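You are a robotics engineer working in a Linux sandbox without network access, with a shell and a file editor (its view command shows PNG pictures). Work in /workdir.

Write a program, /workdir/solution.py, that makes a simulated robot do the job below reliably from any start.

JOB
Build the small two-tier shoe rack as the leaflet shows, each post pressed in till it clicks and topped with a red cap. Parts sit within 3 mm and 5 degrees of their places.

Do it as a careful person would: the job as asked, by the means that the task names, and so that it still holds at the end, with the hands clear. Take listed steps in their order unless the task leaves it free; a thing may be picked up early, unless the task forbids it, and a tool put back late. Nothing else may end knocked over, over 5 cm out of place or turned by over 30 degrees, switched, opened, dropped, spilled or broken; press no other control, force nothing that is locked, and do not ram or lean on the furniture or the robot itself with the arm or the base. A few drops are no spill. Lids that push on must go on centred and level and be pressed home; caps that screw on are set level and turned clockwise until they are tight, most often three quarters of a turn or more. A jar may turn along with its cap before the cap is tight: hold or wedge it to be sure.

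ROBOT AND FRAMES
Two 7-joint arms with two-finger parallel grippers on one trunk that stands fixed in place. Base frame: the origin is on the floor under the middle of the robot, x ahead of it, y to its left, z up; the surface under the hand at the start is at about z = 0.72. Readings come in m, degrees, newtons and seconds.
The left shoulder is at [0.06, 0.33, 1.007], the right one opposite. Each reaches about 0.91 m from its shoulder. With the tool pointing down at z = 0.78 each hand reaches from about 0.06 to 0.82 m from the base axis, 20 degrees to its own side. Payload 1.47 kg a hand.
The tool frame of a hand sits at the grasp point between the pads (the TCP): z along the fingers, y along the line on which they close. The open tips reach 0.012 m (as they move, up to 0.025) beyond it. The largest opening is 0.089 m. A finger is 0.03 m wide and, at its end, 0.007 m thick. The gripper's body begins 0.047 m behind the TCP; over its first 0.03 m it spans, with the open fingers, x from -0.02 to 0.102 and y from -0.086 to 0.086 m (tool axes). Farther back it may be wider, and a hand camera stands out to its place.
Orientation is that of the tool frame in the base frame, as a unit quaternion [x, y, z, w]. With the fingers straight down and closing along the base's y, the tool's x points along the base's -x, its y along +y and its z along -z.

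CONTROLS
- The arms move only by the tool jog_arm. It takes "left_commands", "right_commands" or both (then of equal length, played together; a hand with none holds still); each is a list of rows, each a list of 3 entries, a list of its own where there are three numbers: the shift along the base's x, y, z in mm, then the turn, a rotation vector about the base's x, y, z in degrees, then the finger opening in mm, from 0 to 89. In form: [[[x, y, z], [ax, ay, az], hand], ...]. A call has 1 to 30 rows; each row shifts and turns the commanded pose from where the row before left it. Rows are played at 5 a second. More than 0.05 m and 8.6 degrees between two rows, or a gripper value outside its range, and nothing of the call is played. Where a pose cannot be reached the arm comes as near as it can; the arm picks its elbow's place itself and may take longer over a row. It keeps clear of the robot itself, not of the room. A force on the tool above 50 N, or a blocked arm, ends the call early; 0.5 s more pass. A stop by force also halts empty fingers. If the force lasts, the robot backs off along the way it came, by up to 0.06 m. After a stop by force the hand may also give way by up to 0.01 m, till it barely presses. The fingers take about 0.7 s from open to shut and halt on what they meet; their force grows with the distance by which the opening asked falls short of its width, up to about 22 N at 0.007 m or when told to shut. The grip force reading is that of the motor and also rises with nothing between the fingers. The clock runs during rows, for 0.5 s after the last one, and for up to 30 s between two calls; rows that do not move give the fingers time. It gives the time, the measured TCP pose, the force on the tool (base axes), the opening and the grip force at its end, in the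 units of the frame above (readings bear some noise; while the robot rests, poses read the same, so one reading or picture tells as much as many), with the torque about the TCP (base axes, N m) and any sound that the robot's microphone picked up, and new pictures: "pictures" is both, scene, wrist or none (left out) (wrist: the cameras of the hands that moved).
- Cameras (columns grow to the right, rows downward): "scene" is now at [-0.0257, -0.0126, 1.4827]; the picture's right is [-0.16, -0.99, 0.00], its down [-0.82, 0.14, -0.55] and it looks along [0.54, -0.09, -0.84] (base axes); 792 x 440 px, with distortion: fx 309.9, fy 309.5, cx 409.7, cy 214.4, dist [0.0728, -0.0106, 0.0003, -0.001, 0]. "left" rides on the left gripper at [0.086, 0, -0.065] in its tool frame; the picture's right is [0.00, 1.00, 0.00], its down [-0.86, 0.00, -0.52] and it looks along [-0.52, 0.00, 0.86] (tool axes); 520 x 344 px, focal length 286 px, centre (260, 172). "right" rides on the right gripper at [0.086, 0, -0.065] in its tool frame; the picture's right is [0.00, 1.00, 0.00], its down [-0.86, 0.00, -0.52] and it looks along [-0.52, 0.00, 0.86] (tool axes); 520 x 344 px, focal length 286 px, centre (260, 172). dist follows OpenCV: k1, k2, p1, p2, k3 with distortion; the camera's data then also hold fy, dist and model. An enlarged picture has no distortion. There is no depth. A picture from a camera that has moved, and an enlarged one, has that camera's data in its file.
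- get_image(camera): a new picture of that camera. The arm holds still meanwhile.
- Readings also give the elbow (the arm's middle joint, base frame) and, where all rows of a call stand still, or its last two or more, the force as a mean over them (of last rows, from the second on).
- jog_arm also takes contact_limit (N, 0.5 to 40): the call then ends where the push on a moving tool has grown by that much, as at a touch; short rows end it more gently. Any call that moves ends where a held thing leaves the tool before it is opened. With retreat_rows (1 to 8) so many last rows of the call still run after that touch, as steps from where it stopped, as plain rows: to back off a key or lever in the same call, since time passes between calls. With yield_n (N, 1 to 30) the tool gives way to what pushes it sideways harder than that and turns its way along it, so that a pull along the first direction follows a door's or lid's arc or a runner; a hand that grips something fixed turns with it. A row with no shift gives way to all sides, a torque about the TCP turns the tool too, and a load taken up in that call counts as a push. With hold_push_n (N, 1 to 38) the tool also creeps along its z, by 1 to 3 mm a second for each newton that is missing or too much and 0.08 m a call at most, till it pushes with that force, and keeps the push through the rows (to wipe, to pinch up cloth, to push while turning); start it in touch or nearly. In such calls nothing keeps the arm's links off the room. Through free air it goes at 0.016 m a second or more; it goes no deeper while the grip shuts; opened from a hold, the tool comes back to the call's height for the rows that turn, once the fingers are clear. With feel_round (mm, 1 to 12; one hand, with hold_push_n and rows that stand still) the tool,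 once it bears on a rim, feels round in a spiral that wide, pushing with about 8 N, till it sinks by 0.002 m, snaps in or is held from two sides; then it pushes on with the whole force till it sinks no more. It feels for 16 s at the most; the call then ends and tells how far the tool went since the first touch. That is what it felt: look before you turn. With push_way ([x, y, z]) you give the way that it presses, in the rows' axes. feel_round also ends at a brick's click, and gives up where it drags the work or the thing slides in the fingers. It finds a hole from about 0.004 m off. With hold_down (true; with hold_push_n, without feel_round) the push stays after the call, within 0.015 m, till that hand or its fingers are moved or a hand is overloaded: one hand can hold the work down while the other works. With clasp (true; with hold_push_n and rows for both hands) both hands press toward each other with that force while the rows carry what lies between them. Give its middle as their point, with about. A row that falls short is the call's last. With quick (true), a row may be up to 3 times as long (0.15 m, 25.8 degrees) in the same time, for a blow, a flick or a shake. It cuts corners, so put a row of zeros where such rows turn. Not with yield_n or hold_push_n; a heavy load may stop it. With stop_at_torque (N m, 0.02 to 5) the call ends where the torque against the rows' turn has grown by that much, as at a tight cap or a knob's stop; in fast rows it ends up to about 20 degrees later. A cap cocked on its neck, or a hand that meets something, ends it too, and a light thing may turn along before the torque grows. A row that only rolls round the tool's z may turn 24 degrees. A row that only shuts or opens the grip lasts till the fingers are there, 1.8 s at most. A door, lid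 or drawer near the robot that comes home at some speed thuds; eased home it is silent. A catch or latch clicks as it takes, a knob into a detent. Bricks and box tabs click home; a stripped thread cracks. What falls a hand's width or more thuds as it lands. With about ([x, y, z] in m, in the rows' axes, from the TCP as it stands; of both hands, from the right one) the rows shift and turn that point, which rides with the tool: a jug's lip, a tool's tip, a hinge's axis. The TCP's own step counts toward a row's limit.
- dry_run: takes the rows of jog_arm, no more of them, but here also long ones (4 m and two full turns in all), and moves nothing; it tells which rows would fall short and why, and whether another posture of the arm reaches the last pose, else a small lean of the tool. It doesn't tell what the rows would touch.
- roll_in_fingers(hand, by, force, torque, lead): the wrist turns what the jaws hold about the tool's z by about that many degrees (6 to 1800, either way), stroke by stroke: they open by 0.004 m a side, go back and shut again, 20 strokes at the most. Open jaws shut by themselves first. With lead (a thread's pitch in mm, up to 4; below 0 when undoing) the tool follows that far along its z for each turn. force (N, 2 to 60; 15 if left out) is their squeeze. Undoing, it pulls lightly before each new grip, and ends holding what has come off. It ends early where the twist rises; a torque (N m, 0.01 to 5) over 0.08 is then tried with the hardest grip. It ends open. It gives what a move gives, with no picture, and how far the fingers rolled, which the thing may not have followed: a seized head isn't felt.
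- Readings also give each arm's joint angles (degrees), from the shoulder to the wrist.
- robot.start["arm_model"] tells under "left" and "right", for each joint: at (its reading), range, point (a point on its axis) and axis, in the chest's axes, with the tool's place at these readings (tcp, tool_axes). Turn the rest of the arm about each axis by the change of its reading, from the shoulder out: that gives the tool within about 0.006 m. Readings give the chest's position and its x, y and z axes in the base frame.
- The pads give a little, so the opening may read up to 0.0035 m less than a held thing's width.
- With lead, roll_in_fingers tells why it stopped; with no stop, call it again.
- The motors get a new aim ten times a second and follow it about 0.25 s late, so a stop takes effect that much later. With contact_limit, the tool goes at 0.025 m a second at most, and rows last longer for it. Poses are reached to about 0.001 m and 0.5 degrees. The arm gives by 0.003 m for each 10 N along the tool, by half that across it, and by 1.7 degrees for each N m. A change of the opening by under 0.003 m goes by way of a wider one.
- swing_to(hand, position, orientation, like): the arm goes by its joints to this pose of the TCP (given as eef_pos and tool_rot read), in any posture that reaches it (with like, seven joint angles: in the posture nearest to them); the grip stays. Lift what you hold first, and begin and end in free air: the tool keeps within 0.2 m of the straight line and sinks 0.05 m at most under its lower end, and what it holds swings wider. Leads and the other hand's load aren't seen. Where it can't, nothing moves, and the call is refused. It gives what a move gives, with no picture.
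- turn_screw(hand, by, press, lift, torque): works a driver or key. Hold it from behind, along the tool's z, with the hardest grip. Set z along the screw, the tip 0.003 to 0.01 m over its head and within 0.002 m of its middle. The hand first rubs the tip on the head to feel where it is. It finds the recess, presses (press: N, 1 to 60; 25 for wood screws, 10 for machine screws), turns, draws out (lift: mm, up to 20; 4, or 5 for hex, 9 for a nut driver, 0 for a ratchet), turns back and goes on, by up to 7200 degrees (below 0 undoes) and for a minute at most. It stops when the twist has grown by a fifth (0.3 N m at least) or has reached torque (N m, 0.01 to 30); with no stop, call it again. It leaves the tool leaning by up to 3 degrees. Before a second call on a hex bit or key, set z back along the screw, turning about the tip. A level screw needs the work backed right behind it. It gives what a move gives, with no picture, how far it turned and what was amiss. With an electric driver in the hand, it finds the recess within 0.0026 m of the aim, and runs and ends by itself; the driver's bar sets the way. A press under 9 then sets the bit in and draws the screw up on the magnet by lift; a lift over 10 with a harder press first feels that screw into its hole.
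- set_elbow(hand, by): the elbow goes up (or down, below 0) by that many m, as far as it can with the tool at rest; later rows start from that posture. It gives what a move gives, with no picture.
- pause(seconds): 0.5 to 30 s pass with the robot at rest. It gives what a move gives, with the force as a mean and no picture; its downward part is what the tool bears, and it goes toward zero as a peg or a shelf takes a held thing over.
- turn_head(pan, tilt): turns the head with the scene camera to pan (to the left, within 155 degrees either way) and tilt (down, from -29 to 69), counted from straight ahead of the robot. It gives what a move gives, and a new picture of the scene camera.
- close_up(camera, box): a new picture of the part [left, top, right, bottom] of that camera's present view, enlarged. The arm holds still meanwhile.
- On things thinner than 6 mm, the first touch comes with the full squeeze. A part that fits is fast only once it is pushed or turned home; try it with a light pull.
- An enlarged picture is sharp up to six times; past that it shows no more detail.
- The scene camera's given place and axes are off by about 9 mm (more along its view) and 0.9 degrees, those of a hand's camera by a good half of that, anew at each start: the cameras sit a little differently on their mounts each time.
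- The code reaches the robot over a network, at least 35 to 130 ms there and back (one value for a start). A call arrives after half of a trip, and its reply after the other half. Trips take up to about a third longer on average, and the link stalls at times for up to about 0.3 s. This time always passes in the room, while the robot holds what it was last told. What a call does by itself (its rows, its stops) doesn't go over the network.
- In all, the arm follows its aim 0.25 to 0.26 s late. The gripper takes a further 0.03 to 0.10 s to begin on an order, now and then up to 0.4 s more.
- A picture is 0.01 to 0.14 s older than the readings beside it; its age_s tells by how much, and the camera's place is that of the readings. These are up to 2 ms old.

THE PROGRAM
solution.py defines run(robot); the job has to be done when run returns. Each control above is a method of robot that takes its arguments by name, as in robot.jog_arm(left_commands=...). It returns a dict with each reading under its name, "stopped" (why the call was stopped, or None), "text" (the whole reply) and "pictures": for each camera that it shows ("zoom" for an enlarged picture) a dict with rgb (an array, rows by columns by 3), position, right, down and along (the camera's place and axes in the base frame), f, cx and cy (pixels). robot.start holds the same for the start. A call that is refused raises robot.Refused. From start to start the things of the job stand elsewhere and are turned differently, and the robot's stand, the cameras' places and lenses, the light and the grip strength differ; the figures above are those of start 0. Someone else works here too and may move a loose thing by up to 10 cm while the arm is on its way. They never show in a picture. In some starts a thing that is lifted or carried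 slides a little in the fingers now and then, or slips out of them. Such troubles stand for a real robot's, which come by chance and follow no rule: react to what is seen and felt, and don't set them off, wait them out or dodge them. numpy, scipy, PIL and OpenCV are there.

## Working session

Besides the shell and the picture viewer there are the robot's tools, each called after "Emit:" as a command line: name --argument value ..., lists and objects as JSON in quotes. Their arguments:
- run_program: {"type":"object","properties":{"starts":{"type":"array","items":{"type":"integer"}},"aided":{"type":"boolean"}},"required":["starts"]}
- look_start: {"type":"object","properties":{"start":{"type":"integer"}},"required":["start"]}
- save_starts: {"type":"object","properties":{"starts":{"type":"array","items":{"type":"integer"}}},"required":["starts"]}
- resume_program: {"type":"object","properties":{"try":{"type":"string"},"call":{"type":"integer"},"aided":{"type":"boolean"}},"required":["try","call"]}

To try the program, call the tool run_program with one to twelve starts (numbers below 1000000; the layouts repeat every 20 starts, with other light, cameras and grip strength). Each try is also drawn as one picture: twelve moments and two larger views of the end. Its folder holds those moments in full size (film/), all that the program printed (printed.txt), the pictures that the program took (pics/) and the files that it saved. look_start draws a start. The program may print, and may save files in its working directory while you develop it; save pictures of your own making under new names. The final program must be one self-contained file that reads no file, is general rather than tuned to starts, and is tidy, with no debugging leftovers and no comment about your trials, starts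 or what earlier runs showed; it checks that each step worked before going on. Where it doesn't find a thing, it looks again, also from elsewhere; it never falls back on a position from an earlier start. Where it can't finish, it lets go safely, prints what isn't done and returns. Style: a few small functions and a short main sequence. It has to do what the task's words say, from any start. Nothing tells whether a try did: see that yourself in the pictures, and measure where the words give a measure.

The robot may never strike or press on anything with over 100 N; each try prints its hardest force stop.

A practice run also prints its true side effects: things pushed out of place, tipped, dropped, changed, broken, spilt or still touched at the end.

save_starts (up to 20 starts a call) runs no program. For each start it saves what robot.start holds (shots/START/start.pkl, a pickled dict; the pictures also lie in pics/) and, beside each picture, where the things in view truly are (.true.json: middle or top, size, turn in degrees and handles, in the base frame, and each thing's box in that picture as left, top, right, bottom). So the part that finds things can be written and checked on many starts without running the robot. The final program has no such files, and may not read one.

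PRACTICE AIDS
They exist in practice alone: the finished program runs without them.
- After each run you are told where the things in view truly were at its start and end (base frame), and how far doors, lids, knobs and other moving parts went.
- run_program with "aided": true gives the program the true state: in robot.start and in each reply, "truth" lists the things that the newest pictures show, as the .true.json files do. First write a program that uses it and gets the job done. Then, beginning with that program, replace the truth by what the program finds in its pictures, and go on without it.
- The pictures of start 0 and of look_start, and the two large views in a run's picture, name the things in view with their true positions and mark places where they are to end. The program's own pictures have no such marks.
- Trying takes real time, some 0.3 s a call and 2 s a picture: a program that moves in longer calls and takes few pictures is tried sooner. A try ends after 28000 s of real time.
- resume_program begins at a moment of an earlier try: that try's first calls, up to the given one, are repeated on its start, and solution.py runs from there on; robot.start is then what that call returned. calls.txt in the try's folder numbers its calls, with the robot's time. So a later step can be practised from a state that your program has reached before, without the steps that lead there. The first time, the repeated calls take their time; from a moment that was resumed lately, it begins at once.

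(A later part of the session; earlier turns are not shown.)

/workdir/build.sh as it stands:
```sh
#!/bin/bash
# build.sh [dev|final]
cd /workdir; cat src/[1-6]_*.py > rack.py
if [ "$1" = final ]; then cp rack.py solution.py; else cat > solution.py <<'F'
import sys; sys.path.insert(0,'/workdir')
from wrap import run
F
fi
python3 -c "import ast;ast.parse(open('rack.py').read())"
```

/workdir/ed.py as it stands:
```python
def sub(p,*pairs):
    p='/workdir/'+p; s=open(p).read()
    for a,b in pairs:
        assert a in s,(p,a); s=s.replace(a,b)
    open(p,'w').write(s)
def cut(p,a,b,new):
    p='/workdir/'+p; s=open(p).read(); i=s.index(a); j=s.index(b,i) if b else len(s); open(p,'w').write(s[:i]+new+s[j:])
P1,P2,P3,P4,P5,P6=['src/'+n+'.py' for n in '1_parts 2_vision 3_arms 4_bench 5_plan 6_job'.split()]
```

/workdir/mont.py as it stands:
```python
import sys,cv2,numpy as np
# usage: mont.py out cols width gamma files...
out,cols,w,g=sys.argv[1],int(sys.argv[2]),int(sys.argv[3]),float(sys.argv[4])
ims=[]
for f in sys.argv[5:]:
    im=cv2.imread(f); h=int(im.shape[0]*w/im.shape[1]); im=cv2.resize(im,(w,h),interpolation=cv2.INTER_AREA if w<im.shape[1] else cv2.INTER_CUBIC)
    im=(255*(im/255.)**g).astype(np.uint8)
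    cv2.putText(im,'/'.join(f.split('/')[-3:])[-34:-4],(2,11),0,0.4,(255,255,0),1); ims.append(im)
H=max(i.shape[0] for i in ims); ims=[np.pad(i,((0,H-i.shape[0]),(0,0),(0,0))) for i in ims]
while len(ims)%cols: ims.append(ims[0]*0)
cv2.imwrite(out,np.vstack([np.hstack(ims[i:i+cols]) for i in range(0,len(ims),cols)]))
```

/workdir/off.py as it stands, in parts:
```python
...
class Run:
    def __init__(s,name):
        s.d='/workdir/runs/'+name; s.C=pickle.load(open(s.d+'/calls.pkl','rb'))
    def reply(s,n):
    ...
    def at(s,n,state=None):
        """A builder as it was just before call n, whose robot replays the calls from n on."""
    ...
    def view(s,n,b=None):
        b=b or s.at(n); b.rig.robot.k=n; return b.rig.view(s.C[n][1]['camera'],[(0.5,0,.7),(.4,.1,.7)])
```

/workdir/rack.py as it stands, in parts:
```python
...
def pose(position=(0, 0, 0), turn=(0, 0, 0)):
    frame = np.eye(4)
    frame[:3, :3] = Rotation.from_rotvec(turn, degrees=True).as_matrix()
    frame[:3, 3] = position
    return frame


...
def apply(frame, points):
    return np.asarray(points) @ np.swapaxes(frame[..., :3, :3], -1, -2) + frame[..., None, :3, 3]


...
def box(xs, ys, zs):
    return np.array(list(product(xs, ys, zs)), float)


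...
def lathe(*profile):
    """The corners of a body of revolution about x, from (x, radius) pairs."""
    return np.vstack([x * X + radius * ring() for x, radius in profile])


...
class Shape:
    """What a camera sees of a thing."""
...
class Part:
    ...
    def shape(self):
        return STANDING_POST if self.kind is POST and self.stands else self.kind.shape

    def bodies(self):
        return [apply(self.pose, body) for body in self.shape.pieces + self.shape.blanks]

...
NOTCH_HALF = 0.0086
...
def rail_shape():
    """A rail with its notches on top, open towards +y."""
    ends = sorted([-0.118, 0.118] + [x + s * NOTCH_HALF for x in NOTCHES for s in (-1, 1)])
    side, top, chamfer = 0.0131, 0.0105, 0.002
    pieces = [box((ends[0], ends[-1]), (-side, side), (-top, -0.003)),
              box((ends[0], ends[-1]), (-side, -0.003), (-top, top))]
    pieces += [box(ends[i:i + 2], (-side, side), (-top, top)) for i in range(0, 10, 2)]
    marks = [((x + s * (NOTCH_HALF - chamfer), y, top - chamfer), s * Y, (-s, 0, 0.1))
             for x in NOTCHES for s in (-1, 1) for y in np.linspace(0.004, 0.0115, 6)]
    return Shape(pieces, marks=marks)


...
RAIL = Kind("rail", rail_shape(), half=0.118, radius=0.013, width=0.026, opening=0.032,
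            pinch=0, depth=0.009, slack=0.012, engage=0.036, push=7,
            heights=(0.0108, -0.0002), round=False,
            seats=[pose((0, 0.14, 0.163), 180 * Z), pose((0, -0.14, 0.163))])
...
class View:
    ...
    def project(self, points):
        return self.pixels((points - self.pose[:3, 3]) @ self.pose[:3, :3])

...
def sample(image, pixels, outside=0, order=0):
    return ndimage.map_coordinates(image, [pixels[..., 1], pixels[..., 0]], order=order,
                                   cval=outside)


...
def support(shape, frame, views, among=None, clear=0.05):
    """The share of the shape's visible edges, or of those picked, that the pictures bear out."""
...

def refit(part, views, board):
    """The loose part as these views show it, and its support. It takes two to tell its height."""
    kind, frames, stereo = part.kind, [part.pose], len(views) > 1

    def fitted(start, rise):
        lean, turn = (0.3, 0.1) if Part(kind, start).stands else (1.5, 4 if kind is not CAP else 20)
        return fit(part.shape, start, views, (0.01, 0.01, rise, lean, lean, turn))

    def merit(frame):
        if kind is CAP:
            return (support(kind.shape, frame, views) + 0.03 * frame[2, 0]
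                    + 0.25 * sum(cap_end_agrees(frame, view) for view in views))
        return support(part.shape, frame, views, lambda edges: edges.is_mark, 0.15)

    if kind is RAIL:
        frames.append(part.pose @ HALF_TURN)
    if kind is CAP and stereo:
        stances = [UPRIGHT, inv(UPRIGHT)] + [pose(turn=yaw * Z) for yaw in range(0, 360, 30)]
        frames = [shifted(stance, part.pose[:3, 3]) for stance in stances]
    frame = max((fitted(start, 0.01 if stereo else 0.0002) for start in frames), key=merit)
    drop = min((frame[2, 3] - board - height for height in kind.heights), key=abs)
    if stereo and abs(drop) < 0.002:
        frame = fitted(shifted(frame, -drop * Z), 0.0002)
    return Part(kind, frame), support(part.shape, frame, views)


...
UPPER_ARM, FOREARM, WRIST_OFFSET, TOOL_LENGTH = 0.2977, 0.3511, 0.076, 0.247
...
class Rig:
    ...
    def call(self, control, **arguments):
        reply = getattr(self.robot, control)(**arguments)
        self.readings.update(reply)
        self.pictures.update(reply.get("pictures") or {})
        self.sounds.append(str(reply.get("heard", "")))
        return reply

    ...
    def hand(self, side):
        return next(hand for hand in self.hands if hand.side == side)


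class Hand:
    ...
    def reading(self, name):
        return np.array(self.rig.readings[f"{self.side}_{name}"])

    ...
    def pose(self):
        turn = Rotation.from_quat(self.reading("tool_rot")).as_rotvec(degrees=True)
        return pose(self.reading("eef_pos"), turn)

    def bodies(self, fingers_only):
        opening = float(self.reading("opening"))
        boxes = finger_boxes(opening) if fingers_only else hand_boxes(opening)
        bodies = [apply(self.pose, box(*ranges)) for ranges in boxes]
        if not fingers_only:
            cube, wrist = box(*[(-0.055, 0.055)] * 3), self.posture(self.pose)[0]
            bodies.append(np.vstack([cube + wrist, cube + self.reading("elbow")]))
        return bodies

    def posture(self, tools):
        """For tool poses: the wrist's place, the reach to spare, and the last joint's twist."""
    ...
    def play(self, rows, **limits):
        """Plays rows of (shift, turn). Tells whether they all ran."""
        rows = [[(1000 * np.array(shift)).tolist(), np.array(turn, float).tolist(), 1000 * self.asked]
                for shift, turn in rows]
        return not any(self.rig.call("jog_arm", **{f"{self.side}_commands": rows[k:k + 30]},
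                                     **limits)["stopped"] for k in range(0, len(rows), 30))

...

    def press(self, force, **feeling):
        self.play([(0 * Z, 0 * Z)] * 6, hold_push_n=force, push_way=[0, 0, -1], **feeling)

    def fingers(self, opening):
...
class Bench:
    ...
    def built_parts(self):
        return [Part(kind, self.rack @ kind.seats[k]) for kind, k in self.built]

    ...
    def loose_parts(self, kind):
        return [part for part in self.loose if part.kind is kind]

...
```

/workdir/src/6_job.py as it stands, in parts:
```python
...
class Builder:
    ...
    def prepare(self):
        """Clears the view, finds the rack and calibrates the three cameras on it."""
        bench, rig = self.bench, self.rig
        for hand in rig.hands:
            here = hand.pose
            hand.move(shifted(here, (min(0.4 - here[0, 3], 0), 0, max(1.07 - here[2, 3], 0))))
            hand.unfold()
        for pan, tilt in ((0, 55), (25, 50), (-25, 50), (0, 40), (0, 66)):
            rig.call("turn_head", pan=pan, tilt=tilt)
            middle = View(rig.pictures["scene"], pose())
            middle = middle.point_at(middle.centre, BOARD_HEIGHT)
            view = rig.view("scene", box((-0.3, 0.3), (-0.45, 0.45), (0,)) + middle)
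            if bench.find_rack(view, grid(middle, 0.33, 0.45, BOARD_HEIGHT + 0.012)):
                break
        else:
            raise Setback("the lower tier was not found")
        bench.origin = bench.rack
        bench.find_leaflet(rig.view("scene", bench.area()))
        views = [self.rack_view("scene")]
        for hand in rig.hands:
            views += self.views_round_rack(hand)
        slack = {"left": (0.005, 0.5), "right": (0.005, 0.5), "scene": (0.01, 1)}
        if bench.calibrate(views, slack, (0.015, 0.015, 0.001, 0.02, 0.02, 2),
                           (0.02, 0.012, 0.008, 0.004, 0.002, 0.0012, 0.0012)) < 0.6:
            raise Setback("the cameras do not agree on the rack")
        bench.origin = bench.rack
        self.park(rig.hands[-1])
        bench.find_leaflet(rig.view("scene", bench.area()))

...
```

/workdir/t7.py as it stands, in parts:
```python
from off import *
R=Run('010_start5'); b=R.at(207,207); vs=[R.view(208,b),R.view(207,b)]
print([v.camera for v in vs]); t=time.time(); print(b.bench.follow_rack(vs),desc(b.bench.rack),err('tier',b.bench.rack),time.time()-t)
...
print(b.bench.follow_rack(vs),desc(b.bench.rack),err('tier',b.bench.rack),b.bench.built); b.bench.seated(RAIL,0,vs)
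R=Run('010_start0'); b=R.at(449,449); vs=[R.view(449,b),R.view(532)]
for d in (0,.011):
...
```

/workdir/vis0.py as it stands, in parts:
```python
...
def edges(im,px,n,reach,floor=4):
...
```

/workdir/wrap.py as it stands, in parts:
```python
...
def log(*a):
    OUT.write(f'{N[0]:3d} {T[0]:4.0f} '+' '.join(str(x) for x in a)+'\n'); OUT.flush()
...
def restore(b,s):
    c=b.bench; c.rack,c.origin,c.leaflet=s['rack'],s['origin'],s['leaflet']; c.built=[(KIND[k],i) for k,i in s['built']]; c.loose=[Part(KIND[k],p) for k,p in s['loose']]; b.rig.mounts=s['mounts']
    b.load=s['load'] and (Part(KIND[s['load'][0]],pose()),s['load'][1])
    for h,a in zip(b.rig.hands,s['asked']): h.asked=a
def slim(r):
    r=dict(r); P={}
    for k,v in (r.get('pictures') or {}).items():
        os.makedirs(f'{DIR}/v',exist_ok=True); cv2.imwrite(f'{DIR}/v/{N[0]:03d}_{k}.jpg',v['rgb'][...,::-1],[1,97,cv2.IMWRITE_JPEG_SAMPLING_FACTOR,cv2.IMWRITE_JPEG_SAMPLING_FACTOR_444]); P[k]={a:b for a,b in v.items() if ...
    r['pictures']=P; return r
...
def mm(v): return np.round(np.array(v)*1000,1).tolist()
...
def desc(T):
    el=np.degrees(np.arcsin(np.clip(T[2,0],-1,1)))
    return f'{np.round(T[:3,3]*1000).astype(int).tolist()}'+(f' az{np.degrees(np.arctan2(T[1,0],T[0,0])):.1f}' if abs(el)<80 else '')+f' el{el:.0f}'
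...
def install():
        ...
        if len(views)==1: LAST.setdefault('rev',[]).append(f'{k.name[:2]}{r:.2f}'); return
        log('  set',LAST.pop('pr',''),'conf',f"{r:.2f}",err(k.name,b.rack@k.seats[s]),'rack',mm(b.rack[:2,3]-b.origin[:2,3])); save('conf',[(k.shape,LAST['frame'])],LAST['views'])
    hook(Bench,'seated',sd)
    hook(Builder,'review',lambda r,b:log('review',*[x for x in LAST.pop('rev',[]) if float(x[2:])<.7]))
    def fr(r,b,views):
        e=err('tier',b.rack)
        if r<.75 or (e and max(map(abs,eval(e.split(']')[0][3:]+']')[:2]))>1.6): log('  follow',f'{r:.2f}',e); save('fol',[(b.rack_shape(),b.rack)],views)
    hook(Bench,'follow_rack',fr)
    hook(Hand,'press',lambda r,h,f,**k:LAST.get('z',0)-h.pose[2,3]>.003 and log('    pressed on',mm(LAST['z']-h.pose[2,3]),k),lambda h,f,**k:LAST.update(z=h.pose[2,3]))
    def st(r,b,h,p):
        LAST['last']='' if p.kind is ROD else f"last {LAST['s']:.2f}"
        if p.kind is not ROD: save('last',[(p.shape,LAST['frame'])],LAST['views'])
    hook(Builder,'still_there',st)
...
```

```bash
cd /workdir && sed -n 44,58p runs/011_start9/log.txt | cut -c1-200; python3 - <<'F'
import pickle,numpy as np
np.set_printoptions(legacy="1.25",suppress=True)
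C=pickle.load(open('runs/011_start9/calls.pkl','rb'))
for n in range(284,300):
    c=C[n]; r=c[2]
    a={k:(v if 'commands' not in k else (len(v),np.round(np.sum([x[0] for x in v],0),1).tolist())) for k,v in c[1].items()}
    print(n,c[0],a,r.get('left_eef_pos'),r.get('left_contact_force'),r.get('left_ft_torque'),r.get('stopped') and r['stopped'][:40])
print([t for t in C[285][2].get('truth',[]) if 'rail' in t['name'] or 'tier' in t['name']][:3])
F
ls runs/011_start9 | head -80 | tr '\n' ' '
```

```text
275  465 PICK rod 0 left 1.18 [590, 286, 747] az0.0 el0 yaw180 tilt-0  look 0.86 err[-0.5, 0.4, -0.1] y0
285  480   picked  0.0122 J[8,12,-4,102,1,66,4]
288  484   held 0.88 slid [-0.2, 0.0, 0.5] -0.1 err[0.1, 0.4, -1.7] y-90 yaw90 tilt-0 roll-15 J[20,36,13,69,-17,62,-54]
292  490     touch 914.0 3
297  495   held 0.84 slid [-0.0, -0.1, -5.7] 1.0 err[-0.7, 0.9, 3.9] y-91 yaw90 tilt-0 roll-15 J[21,37,11,68,-15,63,-55]
303  502     touch 916.1 3
306  523     short left [-1.2, -1.3, -4.5] 0.6 J[22,38,11,68,-16,64,-55]
309  523   held 0.92 slid [-0.3, -0.1, -2.3] 0.4 err[-1.7, 1.0, 6.6] y-91 yaw90 tilt-1 roll-15 J[22,37,11,68,-17,64,-54]
314  529     touch 915.9 3
317  550     short left [-0.9, 1.6, -5.2] 0.6 J[22,38,11,66,-17,65,-56]
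320  551   held 0.91 slid [-0.2, -0.0, -0.1] 0.1 err[-1.2, 0.8, 5.7] y-92 yaw88 tilt-1 roll-15 J[22,38,11,66,-17,64,-56]
326  557     touch 914.8 3
329  578     short left [-2.8, -1.1, -3.9] 0.9 J[21,39,12,65,-17,65,-58]
329  578 SETBACK a rod would not go in
329  578 SETBACK the rod cannot be brought to its place as it is held
284 jog_arm {'left_commands': (3, [-0.4, 0.4, 24.0])} [0.5892, 0.2859, 0.7819] [1.0, -0.5, -0.9] [0.01, 0.04, -0.02] None
285 jog_arm {'left_commands': (8, [0.3, 0.5, 187.9])} [0.5897, 0.286, 0.9688] [0.1, 0.0, -0.5] [-0.03, -0.01, -0.01] None
286 jog_arm {'left_commands': (13, [94.3, -265.8, 7.5])} [0.6844, 0.0228, 0.9782] [1.1, -1.2, 0.6] [-0.03, 0.05, 0.0] None
287 close_up {'camera': 'scene', 'box': [262.4, 79.1, 536.6, 231.4]} None None None None
288 close_up {'camera': 'left', 'box': [0.0, 0.0, 520.0, 344.0]} None None None None
289 jog_arm {'left_commands': (1, [-0.8, -3.0, -2.0])} [0.6837, 0.0198, 0.9753] [0.1, 0.2, -0.4] [0.0, 0.03, 0.02] None
290 jog_arm {'left_commands': (3, [-0.1, 0.0, -50.2])} [0.6839, 0.0195, 0.9266] [0.2, -0.6, -0.3] [-0.03, 0.04, -0.03] None
291 jog_arm {'left_commands': (1, [-0.2, 0.2, -1.1])} [0.6838, 0.0196, 0.9247] [0.0, -0.8, 0.2] [0.04, -0.02, 0.0] None
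292 jog_arm {'left_commands': (13, [0.0, 0.0, -12.0]), 'contact_limit': 3} [0.6834, 0.0187, 0.914] [-0.5, 0.7, 0.9] [-0.24, -0.01, 0.05] stopped in row 13 (left hand): the force
293 jog_arm {'left_commands': (6, [0.0, 0.0, 0.0]), 'hold_push_n': 5, 'push_way': [0, 0, -1]} [0.6832, 0.0185, 0.9136] [0.9, 0.8, 4.2] [-0.23, 0.01, 0.04] None
294 jog_arm {'left_commands': (8, [0.4, 1.3, 62.6])} [0.6831, 0.0195, 0.9738] [-0.6, -0.2, -1.3] [-0.01, -0.01, 0.0] None
295 jog_arm {'left_commands': (1, [0.5, 0.3, 2.4])} [0.683, 0.0202, 0.9753] [0.4, -0.6, -0.1] [-0.01, -0.01, -0.01] None
296 close_up {'camera': 'scene', 'box': [263.9, 80.8, 535.2, 231.5]} None None None None
297 close_up {'camera': 'left', 'box': [0.0, 0.0, 520.0, 344.0]} None None None None
298 jog_arm {'left_commands': (1, [1.9, -0.3, 1.0])} [0.6852, 0.0202, 0.9762] [0.5, 0.0, -0.7] [-0.03, -0.06, 0.0] None
299 jog_arm {'left_commands': (3, [-0.3, -0.3, -56.8])} [0.6839, 0.0214, 0.9189] [0.0, 1.1, -0.6] [0.02, -0.02, -0.01] None
[{'name': 'notched rail', 'centre': [0.621, 0.161, 0.894], 'size': [0.027, 0.237, 0.022], 'yaw': -90.0, 'tilt': 0, 'foot_top_z': [0.883, 0.905]}, {'name': 'notched rail', 'centre': [0.62, -0.119, 0.894], 'size': [0.027, 0.237, 0.022], 'yaw': -90.0, 'tilt': 0, 'foot_top_z': [0.883, 0.905]}, {'name': 'lower tier', 'centre': [0.62, 0.021, 0.752], 'size': [0.306, 0.236, 0.042], 'yaw': -90.0, 'tilt': 0, 'foot_top_z': [0.731, 0.773]}]
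calls.pkl calls.txt dbg_031_cal0.jpg dbg_031_cal1.jpg dbg_031_cal10.jpg dbg_031_cal2.jpg dbg_031_cal3.jpg dbg_031_cal4.jpg dbg_031_cal5.jpg dbg_031_cal6.jpg dbg_031_cal7.jpg dbg_031_cal8.jpg dbg_031_cal9.jpg dbg_037_survey0.jpg dbg_038_survey0.jpg dbg_043_look0.jpg dbg_043_look1.jpg dbg_050_last0.jpg dbg_058_held0.jpg dbg_058_held1.jpg dbg_072_conf0.jpg dbg_072_conf1.jpg dbg_077_look0.jpg dbg_077_look1.jpg dbg_084_last0.jpg dbg_092_held0.jpg dbg_092_held1.jpg dbg_104_conf0.jpg dbg_104_conf1.jpg dbg_108_look0.jpg dbg_108_look1.jpg dbg_115_last0.jpg dbg_123_held0.jpg dbg_123_held1.jpg dbg_135_conf0.jpg dbg_135_conf1.jpg dbg_139_look0.jpg dbg_139_look1.jpg dbg_146_last0.jpg dbg_154_held0.jpg dbg_154_held1.jpg dbg_168_conf0.jpg dbg_168_conf1.jpg dbg_171_survey0.jpg dbg_172_survey0.jpg dbg_176_look0.jpg dbg_176_look1.jpg dbg_183_last0.jpg dbg_200_look0.jpg dbg_200_look1.jpg dbg_208_last0.jpg dbg_216_held0.jpg dbg_216_held1.jpg dbg_230_conf0.jpg dbg_230_conf1.jpg dbg_236_look0.jpg dbg_236_look1.jpg dbg_243_last0.jpg dbg_251_held0.jpg dbg_251_held1.jpg dbg_265_conf0.jpg dbg_265_conf1.jpg dbg_270_survey0.jpg dbg_271_survey0.jpg dbg_275_look0.jpg dbg_275_look1.jpg dbg_288_held0.jpg dbg_297_held0.jpg dbg_309_held0.jpg dbg_320_held0.jpg dbg_332_survey0.jpg dbg_333_survey0.jpg dbg_334_look0.jpg dbg_334_look1.jpg dbg_337_survey0.jpg dbg_338_survey0.jpg dbg_340_survey0.jpg dbg_342_survey0.jpg dbg_344_survey0.jpg dbg_346_survey0.jpg 
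```

```bash
cd /workdir && python3 mont.py m.jpg 2 620 1.0 runs/011_start9/dbg_288_held0.jpg runs/011_start1/dbg_256_held0.jpg runs/011_start1/dbg_318_held0.jpg runs/011_start1/dbg_346_held0.jpg
```

```text
(no output)
```

View /workdir/m.jpg

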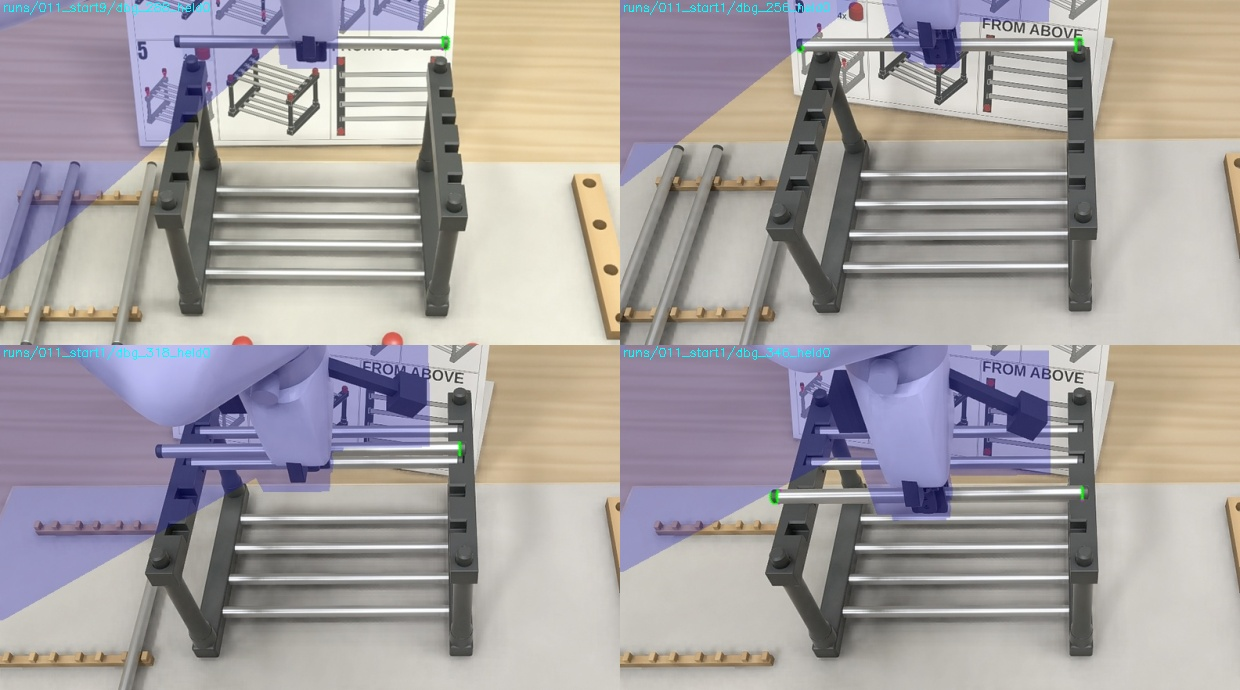

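```bash
cd /workdir && cat > t1.py <<'F'
from off import *
import glob
def ball(r): return lathe(*[(r*np.cos(a),r*np.sin(a)) for a in np.linspace(0,np.pi,7)])
fs=[]
for run,n in (('011_start9',287),('011_start1',317),('011_start1',345),('011_start5',360),('011_start1',None),('011_start18',None)):
    R=Run(run)
    if n is None:
        n=[i for i,c in enumerate(R.C) if c[0]=='close_up' and c[1]['camera']=='scene' and c[3] and c[3]['load'] and c[3]['load'][0]==('cap' if run.endswith('1') else 'rail')][1]
    while R.C[n][1].get('camera')!='scene': n-=1
    b=R.at(n); v=R.view(n,b); im=v.rgb[...,::-1].copy()
    for h in b.rig.hands:
        w=h.posture(h.pose)[0]; e=h.reading('elbow'); fl=h.pose[:3,3]-.247*h.pose[:3,2]
        for body,col in [(np.vstack([ball(.045)+w,ball(.045)+e]),(0,0,255)),(np.vstack([ball(.045)+w,ball(.045)+fl]),(0,200,0))]+[(x,(255,0,0)) for x in h.bodies(False)[:-1]]:
            if ((body-v.pose[:3,3])@v.pose[:3,2]).min()>.02: cv2.polylines(im,[cv2.convexHull(v.project(body).astype(np.int32))],True,col,1)
    cv2.imwrite(f'/tmp/a{len(fs)}.jpg',im); fs.append(f'/tmp/a{len(fs)}.jpg')
F
python3 t1.py; python3 mont.py m.jpg 3 460 1.0 /tmp/a[0-5].jpg
```

```text
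(no output)
```

View /workdir/m.jpg

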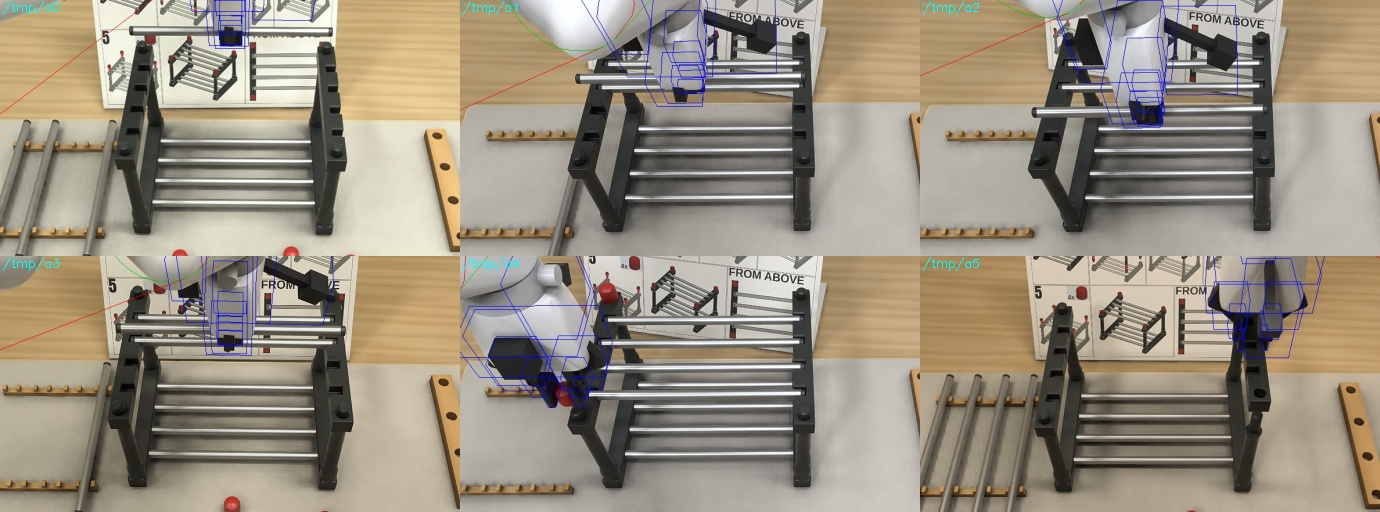

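```bash
cd /workdir && sed -n 290,295p runs/011_start9/calls.txt | cut -c1-150; python3 - <<'F'
from ed import *
sub(P3,("""            cube, wrist = box(*[(-0.055, 0.055)] * 3), self.posture(self.pose)[0]
            bodies.append(np.vstack([cube + wrist, cube + self.reading("elbow")]))
""","""            ball = lathe((-0.05, 0.02), (-0.02, 0.05), (0.02, 0.05), (0.05, 0.02))
            flange = apply(self.pose, [-TOOL_LENGTH * Z])
            bodies.append(np.vstack([ball + self.posture(self.pose)[0], ball + flange]))
"""),("""    def press(self, force, **feeling):
        self.play([(0 * Z, 0 * Z)] * 6, hold_push_n=force, push_way=[0, 0, -1], **feeling)
""","""    def press(self, force, slide=0 * Z, **feeling):
        self.play([(slide / 6, 0 * Z)] * 6, hold_push_n=force, push_way=[0, 0, -1], **feeling)
"""))
F
cat > res.py <<'F'
"""Resume helper: resumed(robot,'011_start9',293,fn) runs fn(builder) from just after that call."""
import sys,pickle,wrap,rack,cv2
from wrap import *
def resumed(robot,name,n,fn,state_n=None):
    d='/workdir/runs/'+name; C=pickle.load(open(d+'/calls.pkl','rb'))
    def reply(i):
        r=dict(C[i][2]); r['pictures']={k:dict(v,rgb=cv2.imread(f'{d}/v/{i:03d}_{k}.jpg')[...,::-1].copy()) for k,v in (r.get('pictures') or {}).items()}
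        return r
    def main(p):
        now=p.start; p.start=reply(0); b=Builder(p); wrap.N[0]=n
        for i in range(1,n+1):
            b.rig.readings.update(C[i][2])
            if C[i][0]=='turn_head': b.rig.pictures.update(reply(i)['pictures'])
        b.rig.readings.update({k:v for k,v in now.items() if k!='pictures'})
        restore(b,C[state_n or n+1][3]); wrap.CALLS[:]=C[:n+1]
        if b.load: b.load[0].pose=pose()
        fn(b)
    wrap.run(robot,main)
F
./build.sh dev; cat > solution.py <<'F'
import sys; sys.path.insert(0,'/workdir')
from res import *
def fn(b):
    h=b.rig.hand('left')
    def say(t): log(t,mm(h.pose[:3,3]),h.reading('contact_force'),h.reading('ft_torque'))
    say('start')
    for y in (-.14,.14):
        v=b.rig.view('scene',apply(b.bench.rack,box((.05,.08),(y-.02,y+.02),(.16,.19)))); cv2.imwrite(f'c{y}.jpg',v.rgb[...,::-1])
    for k in range(4):
        h.press(5,0.0008*Y); say('slid'); h.press(5); say('press')
        if h.pose[2,3]<.909: break
    h.press(5); say('press')
    for y in (-.14,.14):
        v=b.rig.view('scene',apply(b.bench.rack,box((.05,.08),(y-.02,y+.02),(.16,.19)))); cv2.imwrite(f'd{y}.jpg',v.rgb[...,::-1])
def run(robot): resumed(robot,'011_start9',293,fn)
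F
```

```text
290 486.0 s jog_arm
291 486.8 s jog_arm
292 490.3 s jog_arm
293 492.1 s jog_arm
294 494.3 s jog_arm
295 495.1 s jog_arm
```

Emit:
resume_program --try "011_start9" --call 293 --aided true

```text
start 9: the program ran to its end; ended at 498 s after 2 calls; force stops 0; side effects: tier rod2 is still touched; picture: runs/012_start9/film.png
truly, at the start (base frame, m): notched rail middle [0.736, -0.228, 0.742], turned 92.0 degrees; notched rail middle [0.733, -0.28, 0.742], turned 87.0 degrees; steel rod middle [0.59, 0.236, 0.747], turned 0.0 degrees; steel rod middle [0.59, 0.286, 0.747], turned 0.0 degrees; steel rod middle [0.59, 0.336, 0.747], turned 0.0 degrees; steel rod middle [0.59, 0.386, 0.747], turned 0.0 degrees; red end cap middle [0.445, -0.153, 0.742], turned -52.0 degrees; red end cap middle [0.459, -0.066, 0.742], turned 162.0 degrees; red end cap middle [0.453, 0.099, 0.742], turned 89.0 degrees; red end cap middle [0.436, 0.197, 0.742], turned 155.0 degrees; round post middle [0.49, -0.325, 0.813], turned -90.0 degrees; round post middle [0.56, -0.325, 0.813], turned -90.0 degrees; round post middle [0.63, -0.325, 0.813], turned -90.0 degrees; round post middle [0.7, -0.325, 0.813], turned -90.0 degrees; lower tier middle [0.62, 0.02, 0.752], turned -90.0 degrees; shoe rack work board middle [0.59, 0.02, 0.734], turned -90.0 degrees
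truly, at the end (base frame, m): notched rail middle [0.621, 0.161, 0.894], turned -90.0 degrees; notched rail middle [0.62, -0.12, 0.894], turned -90.0 degrees; steel rod middle [0.59, 0.236, 0.747], turned 0.0 degrees; steel rod middle [0.686, 0.018, 0.905], turned -91.0 degrees; steel rod middle [0.59, 0.336, 0.747], turned 0.0 degrees; steel rod middle [0.59, 0.386, 0.747], turned 0.0 degrees; red end cap middle [0.445, -0.153, 0.742], turned -52.0 degrees; red end cap middle [0.459, -0.066, 0.742], turned 162.0 degrees; red end cap middle [0.453, 0.099, 0.742], turned 89.0 degrees; red end cap middle [0.436, 0.197, 0.742], turned 155.0 degrees; round post middle [0.727, 0.16, 0.838], turned -45.0 degrees; round post middle [0.517, 0.162, 0.838], turned -45.0 degrees; round post middle [0.515, -0.118, 0.838], turned -30.0 degrees; round post middle [0.725, -0.12, 0.838], turned -76.0 degrees; lower tier middle [0.621, 0.021, 0.752], turned -90.0 degrees; shoe rack work board middle [0.59, 0.02, 0.734], turned -90.0 degrees
CRASH
```

```bash
cd /workdir && cat runs/012_start9/log.txt | tail -20; ls runs/012_start9
```

```text
293    0 start [683.3, 18.7, 913.4] [1.  0.6 4. ] [-0.18 -0.01 -0.01]
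295    0 Traceback (most recent call last):
  File "/workdir/wrap.py", line 117, in run
    try: (main or rack.run)(Proxy(robot))
         ~~~~~~~~~~~~~~~~~~^^^^^^^^^^^^^^
  File "/workdir/res.py", line 17, in main
    fn(b)
    ~~^^^
  File "solution.py", line 10, in fn
    h.press(5,0.0008*Y); say('slid'); h.press(5); say('press')
    ~~~~~~~^^^^^^^^^^^^
  File "/workdir/wrap.py", line 57, in g
    if before: before(*a,**k)
               ~~~~~~^^^^^^^^
TypeError: install.<locals>.<lambda>() takes 2 positional arguments but 3 were given

295    0 END real 3 cpu 0
c-0.14.jpg
c0.14.jpg
calls.pkl
calls.txt
film
film.png
log.txt
pics
printed.txt
solution.py
v
```

```bash
cd /workdir && sed -i "s/lambda r,h,f,\*\*k:LAST.get('z',0)/lambda r,h,f,*a,**k:LAST.get('z',0)/; s/lambda h,f,\*\*k:LAST.update(z=/lambda h,f,*a,**k:LAST.update(z=/" wrap.py && python3 mont.py m.jpg 2 600 0.6 runs/012_start9/c0.14.jpg runs/012_start9/c-0.14.jpg
```

```text
(no output)
```

View /workdir/m.jpg

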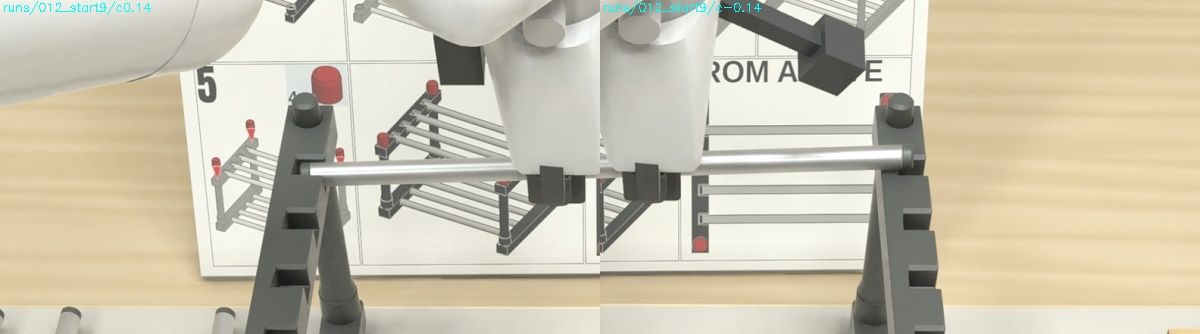

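Emit:
resume_program --try "011_start9" --call 293 --aided true

```text
start 9: the program ran to its end; ended at 515 s after 13 calls; force stops 0; side effects: tier rod2 is still touched; picture: runs/013_start9/film.png
truly, at the start (base frame, m): notched rail middle [0.736, -0.228, 0.742], turned 92.0 degrees; notched rail middle [0.733, -0.28, 0.742], turned 87.0 degrees; steel rod middle [0.59, 0.236, 0.747], turned 0.0 degrees; steel rod middle [0.59, 0.286, 0.747], turned 0.0 degrees; steel rod middle [0.59, 0.336, 0.747], turned 0.0 degrees; steel rod middle [0.59, 0.386, 0.747], turned 0.0 degrees; red end cap middle [0.445, -0.153, 0.742], turned -52.0 degrees; red end cap middle [0.459, -0.066, 0.742], turned 162.0 degrees; red end cap middle [0.453, 0.099, 0.742], turned 89.0 degrees; red end cap middle [0.436, 0.197, 0.742], turned 155.0 degrees; round post middle [0.49, -0.325, 0.813], turned -90.0 degrees; round post middle [0.56, -0.325, 0.813], turned -90.0 degrees; round post middle [0.63, -0.325, 0.813], turned -90.0 degrees; round post middle [0.7, -0.325, 0.813], turned -90.0 degrees; lower tier middle [0.62, 0.02, 0.752], turned -90.0 degrees; shoe rack work board middle [0.59, 0.02, 0.734], turned -90.0 degrees
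truly, at the end (base frame, m): notched rail middle [0.622, 0.161, 0.894], turned -90.0 degrees; notched rail middle [0.62, -0.119, 0.894], turned -90.0 degrees; steel rod middle [0.59, 0.236, 0.747], turned 0.0 degrees; steel rod middle [0.686, 0.02, 0.905], turned -91.0 degrees; steel rod middle [0.59, 0.336, 0.747], turned 0.0 degrees; steel rod middle [0.59, 0.386, 0.747], turned 0.0 degrees; red end cap middle [0.445, -0.153, 0.742], turned -52.0 degrees; red end cap middle [0.459, -0.066, 0.742], turned 162.0 degrees; red end cap middle [0.453, 0.099, 0.742], turned 89.0 degrees; red end cap middle [0.436, 0.197, 0.742], turned 155.0 degrees; round post middle [0.727, 0.16, 0.838], turned -45.0 degrees; round post middle [0.517, 0.162, 0.838], turned -45.0 degrees; round post middle [0.515, -0.118, 0.838], turned -30.0 degrees; round post middle [0.725, -0.12, 0.838], turned -76.0 degrees; lower tier middle [0.621, 0.021, 0.752], turned -90.0 degrees; shoe rack work board middle [0.59, 0.02, 0.734], turned -90.0 degrees
```

```bash
cd /workdir && cat runs/013_start9/log.txt | tail -20; python3 - <<'F'
import cv2,numpy as np
o=[]
for f,c in (('c-0.14',(.5,.47)),('d-0.14',(.5,.47)),('c0.14',(.52,.5)),('d0.14',(.52,.5))):
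    im=cv2.imread(f'/workdir/runs/013_start9/{f}.jpg'); H,W=im.shape[:2]; x,y=int(c[0]*W),int(c[1]*H)
    o.append(cv2.resize((255*(im[y-60:y+60,x-55:x+55]/255.)**.5).astype(np.uint8),None,fx=3,fy=3,interpolation=cv2.INTER_CUBIC))
cv2.imwrite('/workdir/m.jpg',np.hstack(o))
F
```

```text
293    0 start [683.3, 18.7, 913.4] [1.  0.6 4. ] [-0.18 -0.01 -0.01]
296  500 slid [683.5, 18.7, 913.4] [-1.   0.2  3.5] [-0.18  0.03  0.04]
297  502 press [683.5, 18.7, 913.3] [-0.9  0.5  4.9] [-0.19 -0.02  0.05]
298  504 slid [683.6, 18.8, 913.3] [-1.5 -0.2  5.4] [-0.14 -0.01  0.06]
299  505 press [683.4, 19.5, 913.4] [-0.7  0.   4.3] [-0.09  0.    0.1 ]
300  507 slid [683.6, 19.6, 913.4] [-0.4 -0.6  3.9] [-0.17  0.    0.03]
301  509 press [683.5, 19.9, 913.4] [-0.5 -0.4  4.7] [-0.18  0.    0.06]
302  511 slid [683.2, 20.3, 913.4] [-0.4  0.4  3.6] [-0.13  0.    0.01]
303  512 press [683.3, 20.4, 913.4] [-0.4 -0.5  5.3] [-0.1   0.03  0.03]
304  514 press [683.5, 20.5, 913.3] [-0.1 -0.9  6.1] [-0.13 -0.01  0.04]
306  514 END real 35 cpu 1
```

View /workdir/m.jpg

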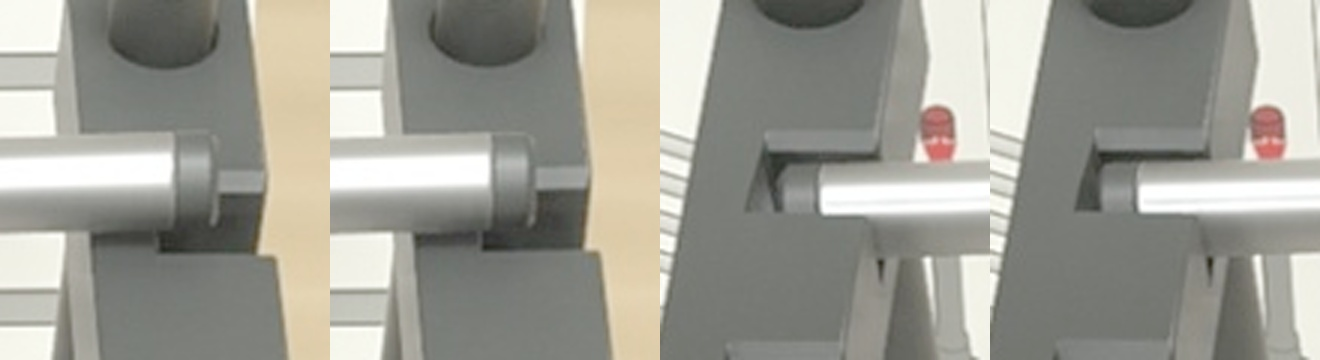

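```bash
cd /workdir && sed -n 28,43p runs/011_start9/log.txt | cut -c1-200; cd runs/011_start9;  python3 ../../mont.py ../../m.jpg 3 460 0.7 dbg_176_look0.jpg dbg_176_look1.jpg dbg_200_look0.jpg dbg_200_look1.jpg dbg_236_look0.jpg dbg_236_look1.jpg
```

```text
176  280 PICK rail 0 right 1.65 [736, -227, 742] az1.8 el-0 yaw182 tilt12 via [560, -225, 742] az-0.0 el-0 look 0.91 err[0.3, 0.5, -0.3] y92
187  299   picked last 0.88 0.0259 J[2,34,10,73,-8,62,11]
190  309     touch 759.8 3
200  337 PICK rail 0 left 2.55 [560, -224, 742] az-0.0 el0 yaw360 tilt-12  look 0.97 err[0.0, 0.0, 0.0] y90
212  365   picked last 0.98 0.0259 J[46,49,19,47,-25,79,-119]
216  370   held 0.98 0.64 slid [1.1, 0.1, -0.6] 0.0 err[0.6, -0.2, -0.0] y-90 yaw180 tilt-12 J[21,41,-12,56,10,95,11]
230  388   set True [0.7, -0.4, 0.4] F[-1.2, 1.5, 6.6] conf 0.96 err[0.4, -0.4, 0.1] y-90 rack [0.5, 0.7]
233  399     short right [-1.2, -2.7, 3.8] 0.3 J[0,36,7,70,-6,60,7]
236  404 PICK rail 1 right 1.50 [733, -280, 742] az177.2 el0 yaw177 tilt-0  look 0.78 err[0.2, 0.4, -0.3] y87
247  421   picked last 0.68 0.0259 J[2,48,4,46,-3,86,8]
251  427   held 0.86 0.78 slid [-0.3, 0.4, 0.7] 0.5 err[0.0, 0.0, -1.3] y-91 yaw359 tilt-0 J[-10,30,41,83,-20,74,-146]
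262  444     short right [0.0, -1.2, -4.4] 0.2 J[-10,30,41,84,-20,72,-147]
265  446   set True [0.9, -0.1, -0.6] F[0.0, 3.0, 6.1] conf 0.86 err[-0.3, -0.1, -0.3] y-90 rack [0.5, 1.0]
269  457 review ro0.25
270  457 survey scene missing [0, 0, 0, 0]
271  457 survey scene missing [0, 0, 0, 0]
```

View /workdir/m.jpg

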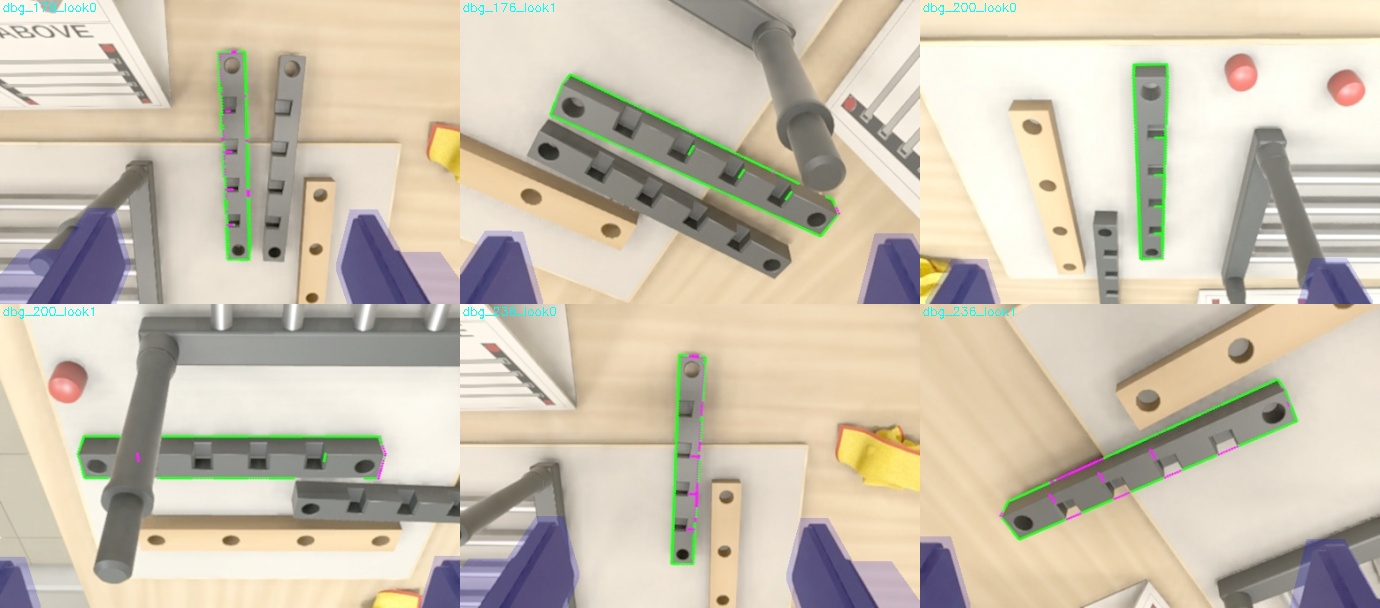

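```bash
cd /workdir && python3 - <<'F'
from ed import *
sub(P1,("""    side, top, chamfer = 0.0131, 0.0105, 0.002
""","""    side, top = 0.0131, 0.0105
"""),("""    pieces += [box(ends[i:i + 2], (-side, side), (-top, top)) for i in range(0, 10, 2)]
    marks = [((x + s * (NOTCH_HALF - chamfer), y, top - chamfer), s * Y, (-s, 0, 0.1))
             for x in NOTCHES for s in (-1, 1) for y in np.linspace(0.004, 0.0115, 6)]
    return Shape(pieces, marks=marks)
""","""    return Shape(pieces + [box(ends[i:i + 2], (-side, side), (-top, top)) for i in range(0, 10, 2)])
"""))
sub(P2,('''def refit(part, views, board):''','''def notch_evidence(frame, views):
    """How much more uneven a rail's top looks where its notches should be than opposite them."""
    lines = np.array([[box(x + np.linspace(-0.011, 0.011, 23), (y,), (0.0105,)) for x in NOTCHES]
                      for y in (0.0075, -0.0075)])
    evidence = []
    for view in views:
        pixels = view.project(apply(frame, lines))
        uneven = np.ptp(np.log(sample(view.light["dark"], pixels, order=1) + 15), axis=-1)
        evidence += list((uneven[0] - uneven[1])[sample(view.covered, pixels, 1).max((0, 2)) == 0])
    return np.median(evidence) if len(evidence) > 1 else 0


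def refit(part, views, board):'''),
("""        return support(part.shape, frame, views, lambda edges: edges.is_mark, 0.15)
""","""        return notch_evidence(frame, views)
"""))
F
./build.sh dev; cat > t1.py <<'F'
from off import *
wrap.OUT=open('/dev/null','w')
for run in ('011_start9','011_start1','011_start5','011_start18','010_start0','010_start5'):
    R=Run(run); print(run)
    L=open(R.d+'/log.txt').read().split('\n'); rail=False
    for l in L:
        w=l.split()
        if len(w)>3 and w[2]=='PICK': rail=w[3]=='rail'
        if rail and len(w)>3 and w[2] in('PICK','held','set'):
            n=int(w[0]); ns=[i for i in range(n,0,-1) if R.C[i][0]=='close_up'][:3 if w[2]=='held' else 2]
            if w[2]=='held': ns=[ns[0],ns[2]]
            b=R.at(n+1); V=[R.view(i,R.at(i)) for i in ns]
            if w[2]=='PICK':
                p=min(b.bench.loose_parts(RAIL),key=lambda p:norm(p.pose[:3,3]*1000-eval(l[l.index('['):l.index(']')+1]))); T=p.pose
                q,s=refit(p,V,b.bench.board); x=f'new {desc(q.pose)} {s:.2f}'
            elif w[2]=='held': T=b.rig.hand(V[0].camera).pose@b.load[1]; x=''
            else: T=b.bench.built_parts()[-1].pose; x=''
            print(' ',n,w[2],[round(float(notch_evidence(T,[v])),2) for v in V],round(float(notch_evidence(T,V)),2),x)
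F
python3 t1.py 2>&1 | tail -60
```

```text
011_start9
  176 PICK [0.81, 1.01] 0.84 new [736, -227, 742] az1.8 el-0 0.91
  200 PICK [1.26, 0.68] 0.8 new [560, -224, 742] az0.0 el-0 0.93
  216 held [1.17, 0.0] 1.17 
  230 set [1.17, 1.11] 1.11 
  236 PICK [-0.91, -1.12] -0.99 new [733, -280, 742] az-2.9 el-0 0.77
  251 held [-0.69, 0.0] -0.69 
  265 set [-0.87, -1.09] -1.01 
011_start1
  176 PICK [1.03, 0.97] 0.97 new [396, -93, 742] az-9.1 el-0 0.89
  191 held [1.08, 0.0] 1.08 
  203 set [1.54, 1.19] 1.35 
  208 PICK [1.25, 1.63] 1.37 new [460, -154, 741] az0.2 el-0 0.87
  223 held [1.0, 0.83] 0.83 
  237 set [1.48, 1.03] 1.14 
011_start5
  181 PICK [1.58, 1.46] 1.52 new [510, -189, 742] az-179.9 el-0 0.94
  201 PICK [1.18, 1.48] 1.36 new [510, -188, 742] az-179.6 el0 0.95
  216 held [1.34, 0.0] 1.27 
  229 set [0.93, 1.22] 1.18 
  233 PICK [1.2, 1.28] 1.28 new [675, -254, 741] az-10.4 el-5 0.85
  249 PICK [1.19, 1.28] 1.26 new [677, -254, 741] az-11.9 el-5 0.84
  264 held [1.36, 0.0] 1.23 
  278 set [1.54, 1.08] 1.31 
011_start18
  179 PICK [1.55, 1.38] 1.45 new [510, -189, 741] az180.0 el-0 0.97
  194 held [0.73, 0.0] 0.73 
  208 set [0.9, 1.25] 1.14 
  212 PICK [1.08, 1.19] 1.11 new [667, -278, 741] az-175.3 el5 0.80
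  228 held [0.64, 0.0] 0.83 
  242 set [0.97, 1.02] 0.98 
010_start0
  164 PICK [1.24, 0.0] 1.24 new [514, -332, 741] az2.5 el0 0.86
  179 held [0.62, 0.0] 0.62 
  192 set [1.08, 0.91] 0.99 
  194 PICK [1.4, 0.0] 1.4 new [387, -470, 746] az-4.7 el-0 0.95
  208 held [1.23, 0.0] 1.23 
  222 set [1.07, 1.5] 1.24 
010_start5
  166 PICK [1.46, 0.85] 1.17 new [510, -189, 742] az179.9 el0 0.96
  179 PICK [1.12, 0.0] 1.12 new [675, -255, 742] az-10.6 el-4 0.89
  194 held [0.74, 0.0] 0.74 
  208 set [1.23, 1.05] 1.09 
  210 PICK [1.41, 0.91] 0.97 new [440, -182, 742] az179.9 el0 0.94
  228 PICK [1.55, 0.87] 1.01 new [439, -179, 741] az179.5 el-0 0.95
  242 held [1.19, 0.0] 1.19 
  253 held [1.1, 1.27] 1.24 
  264 held [0.83, 1.06] 0.83 
  277 held [0.74, 0.87] 0.8 
  291 set [1.08, 1.46] 1.17 
```

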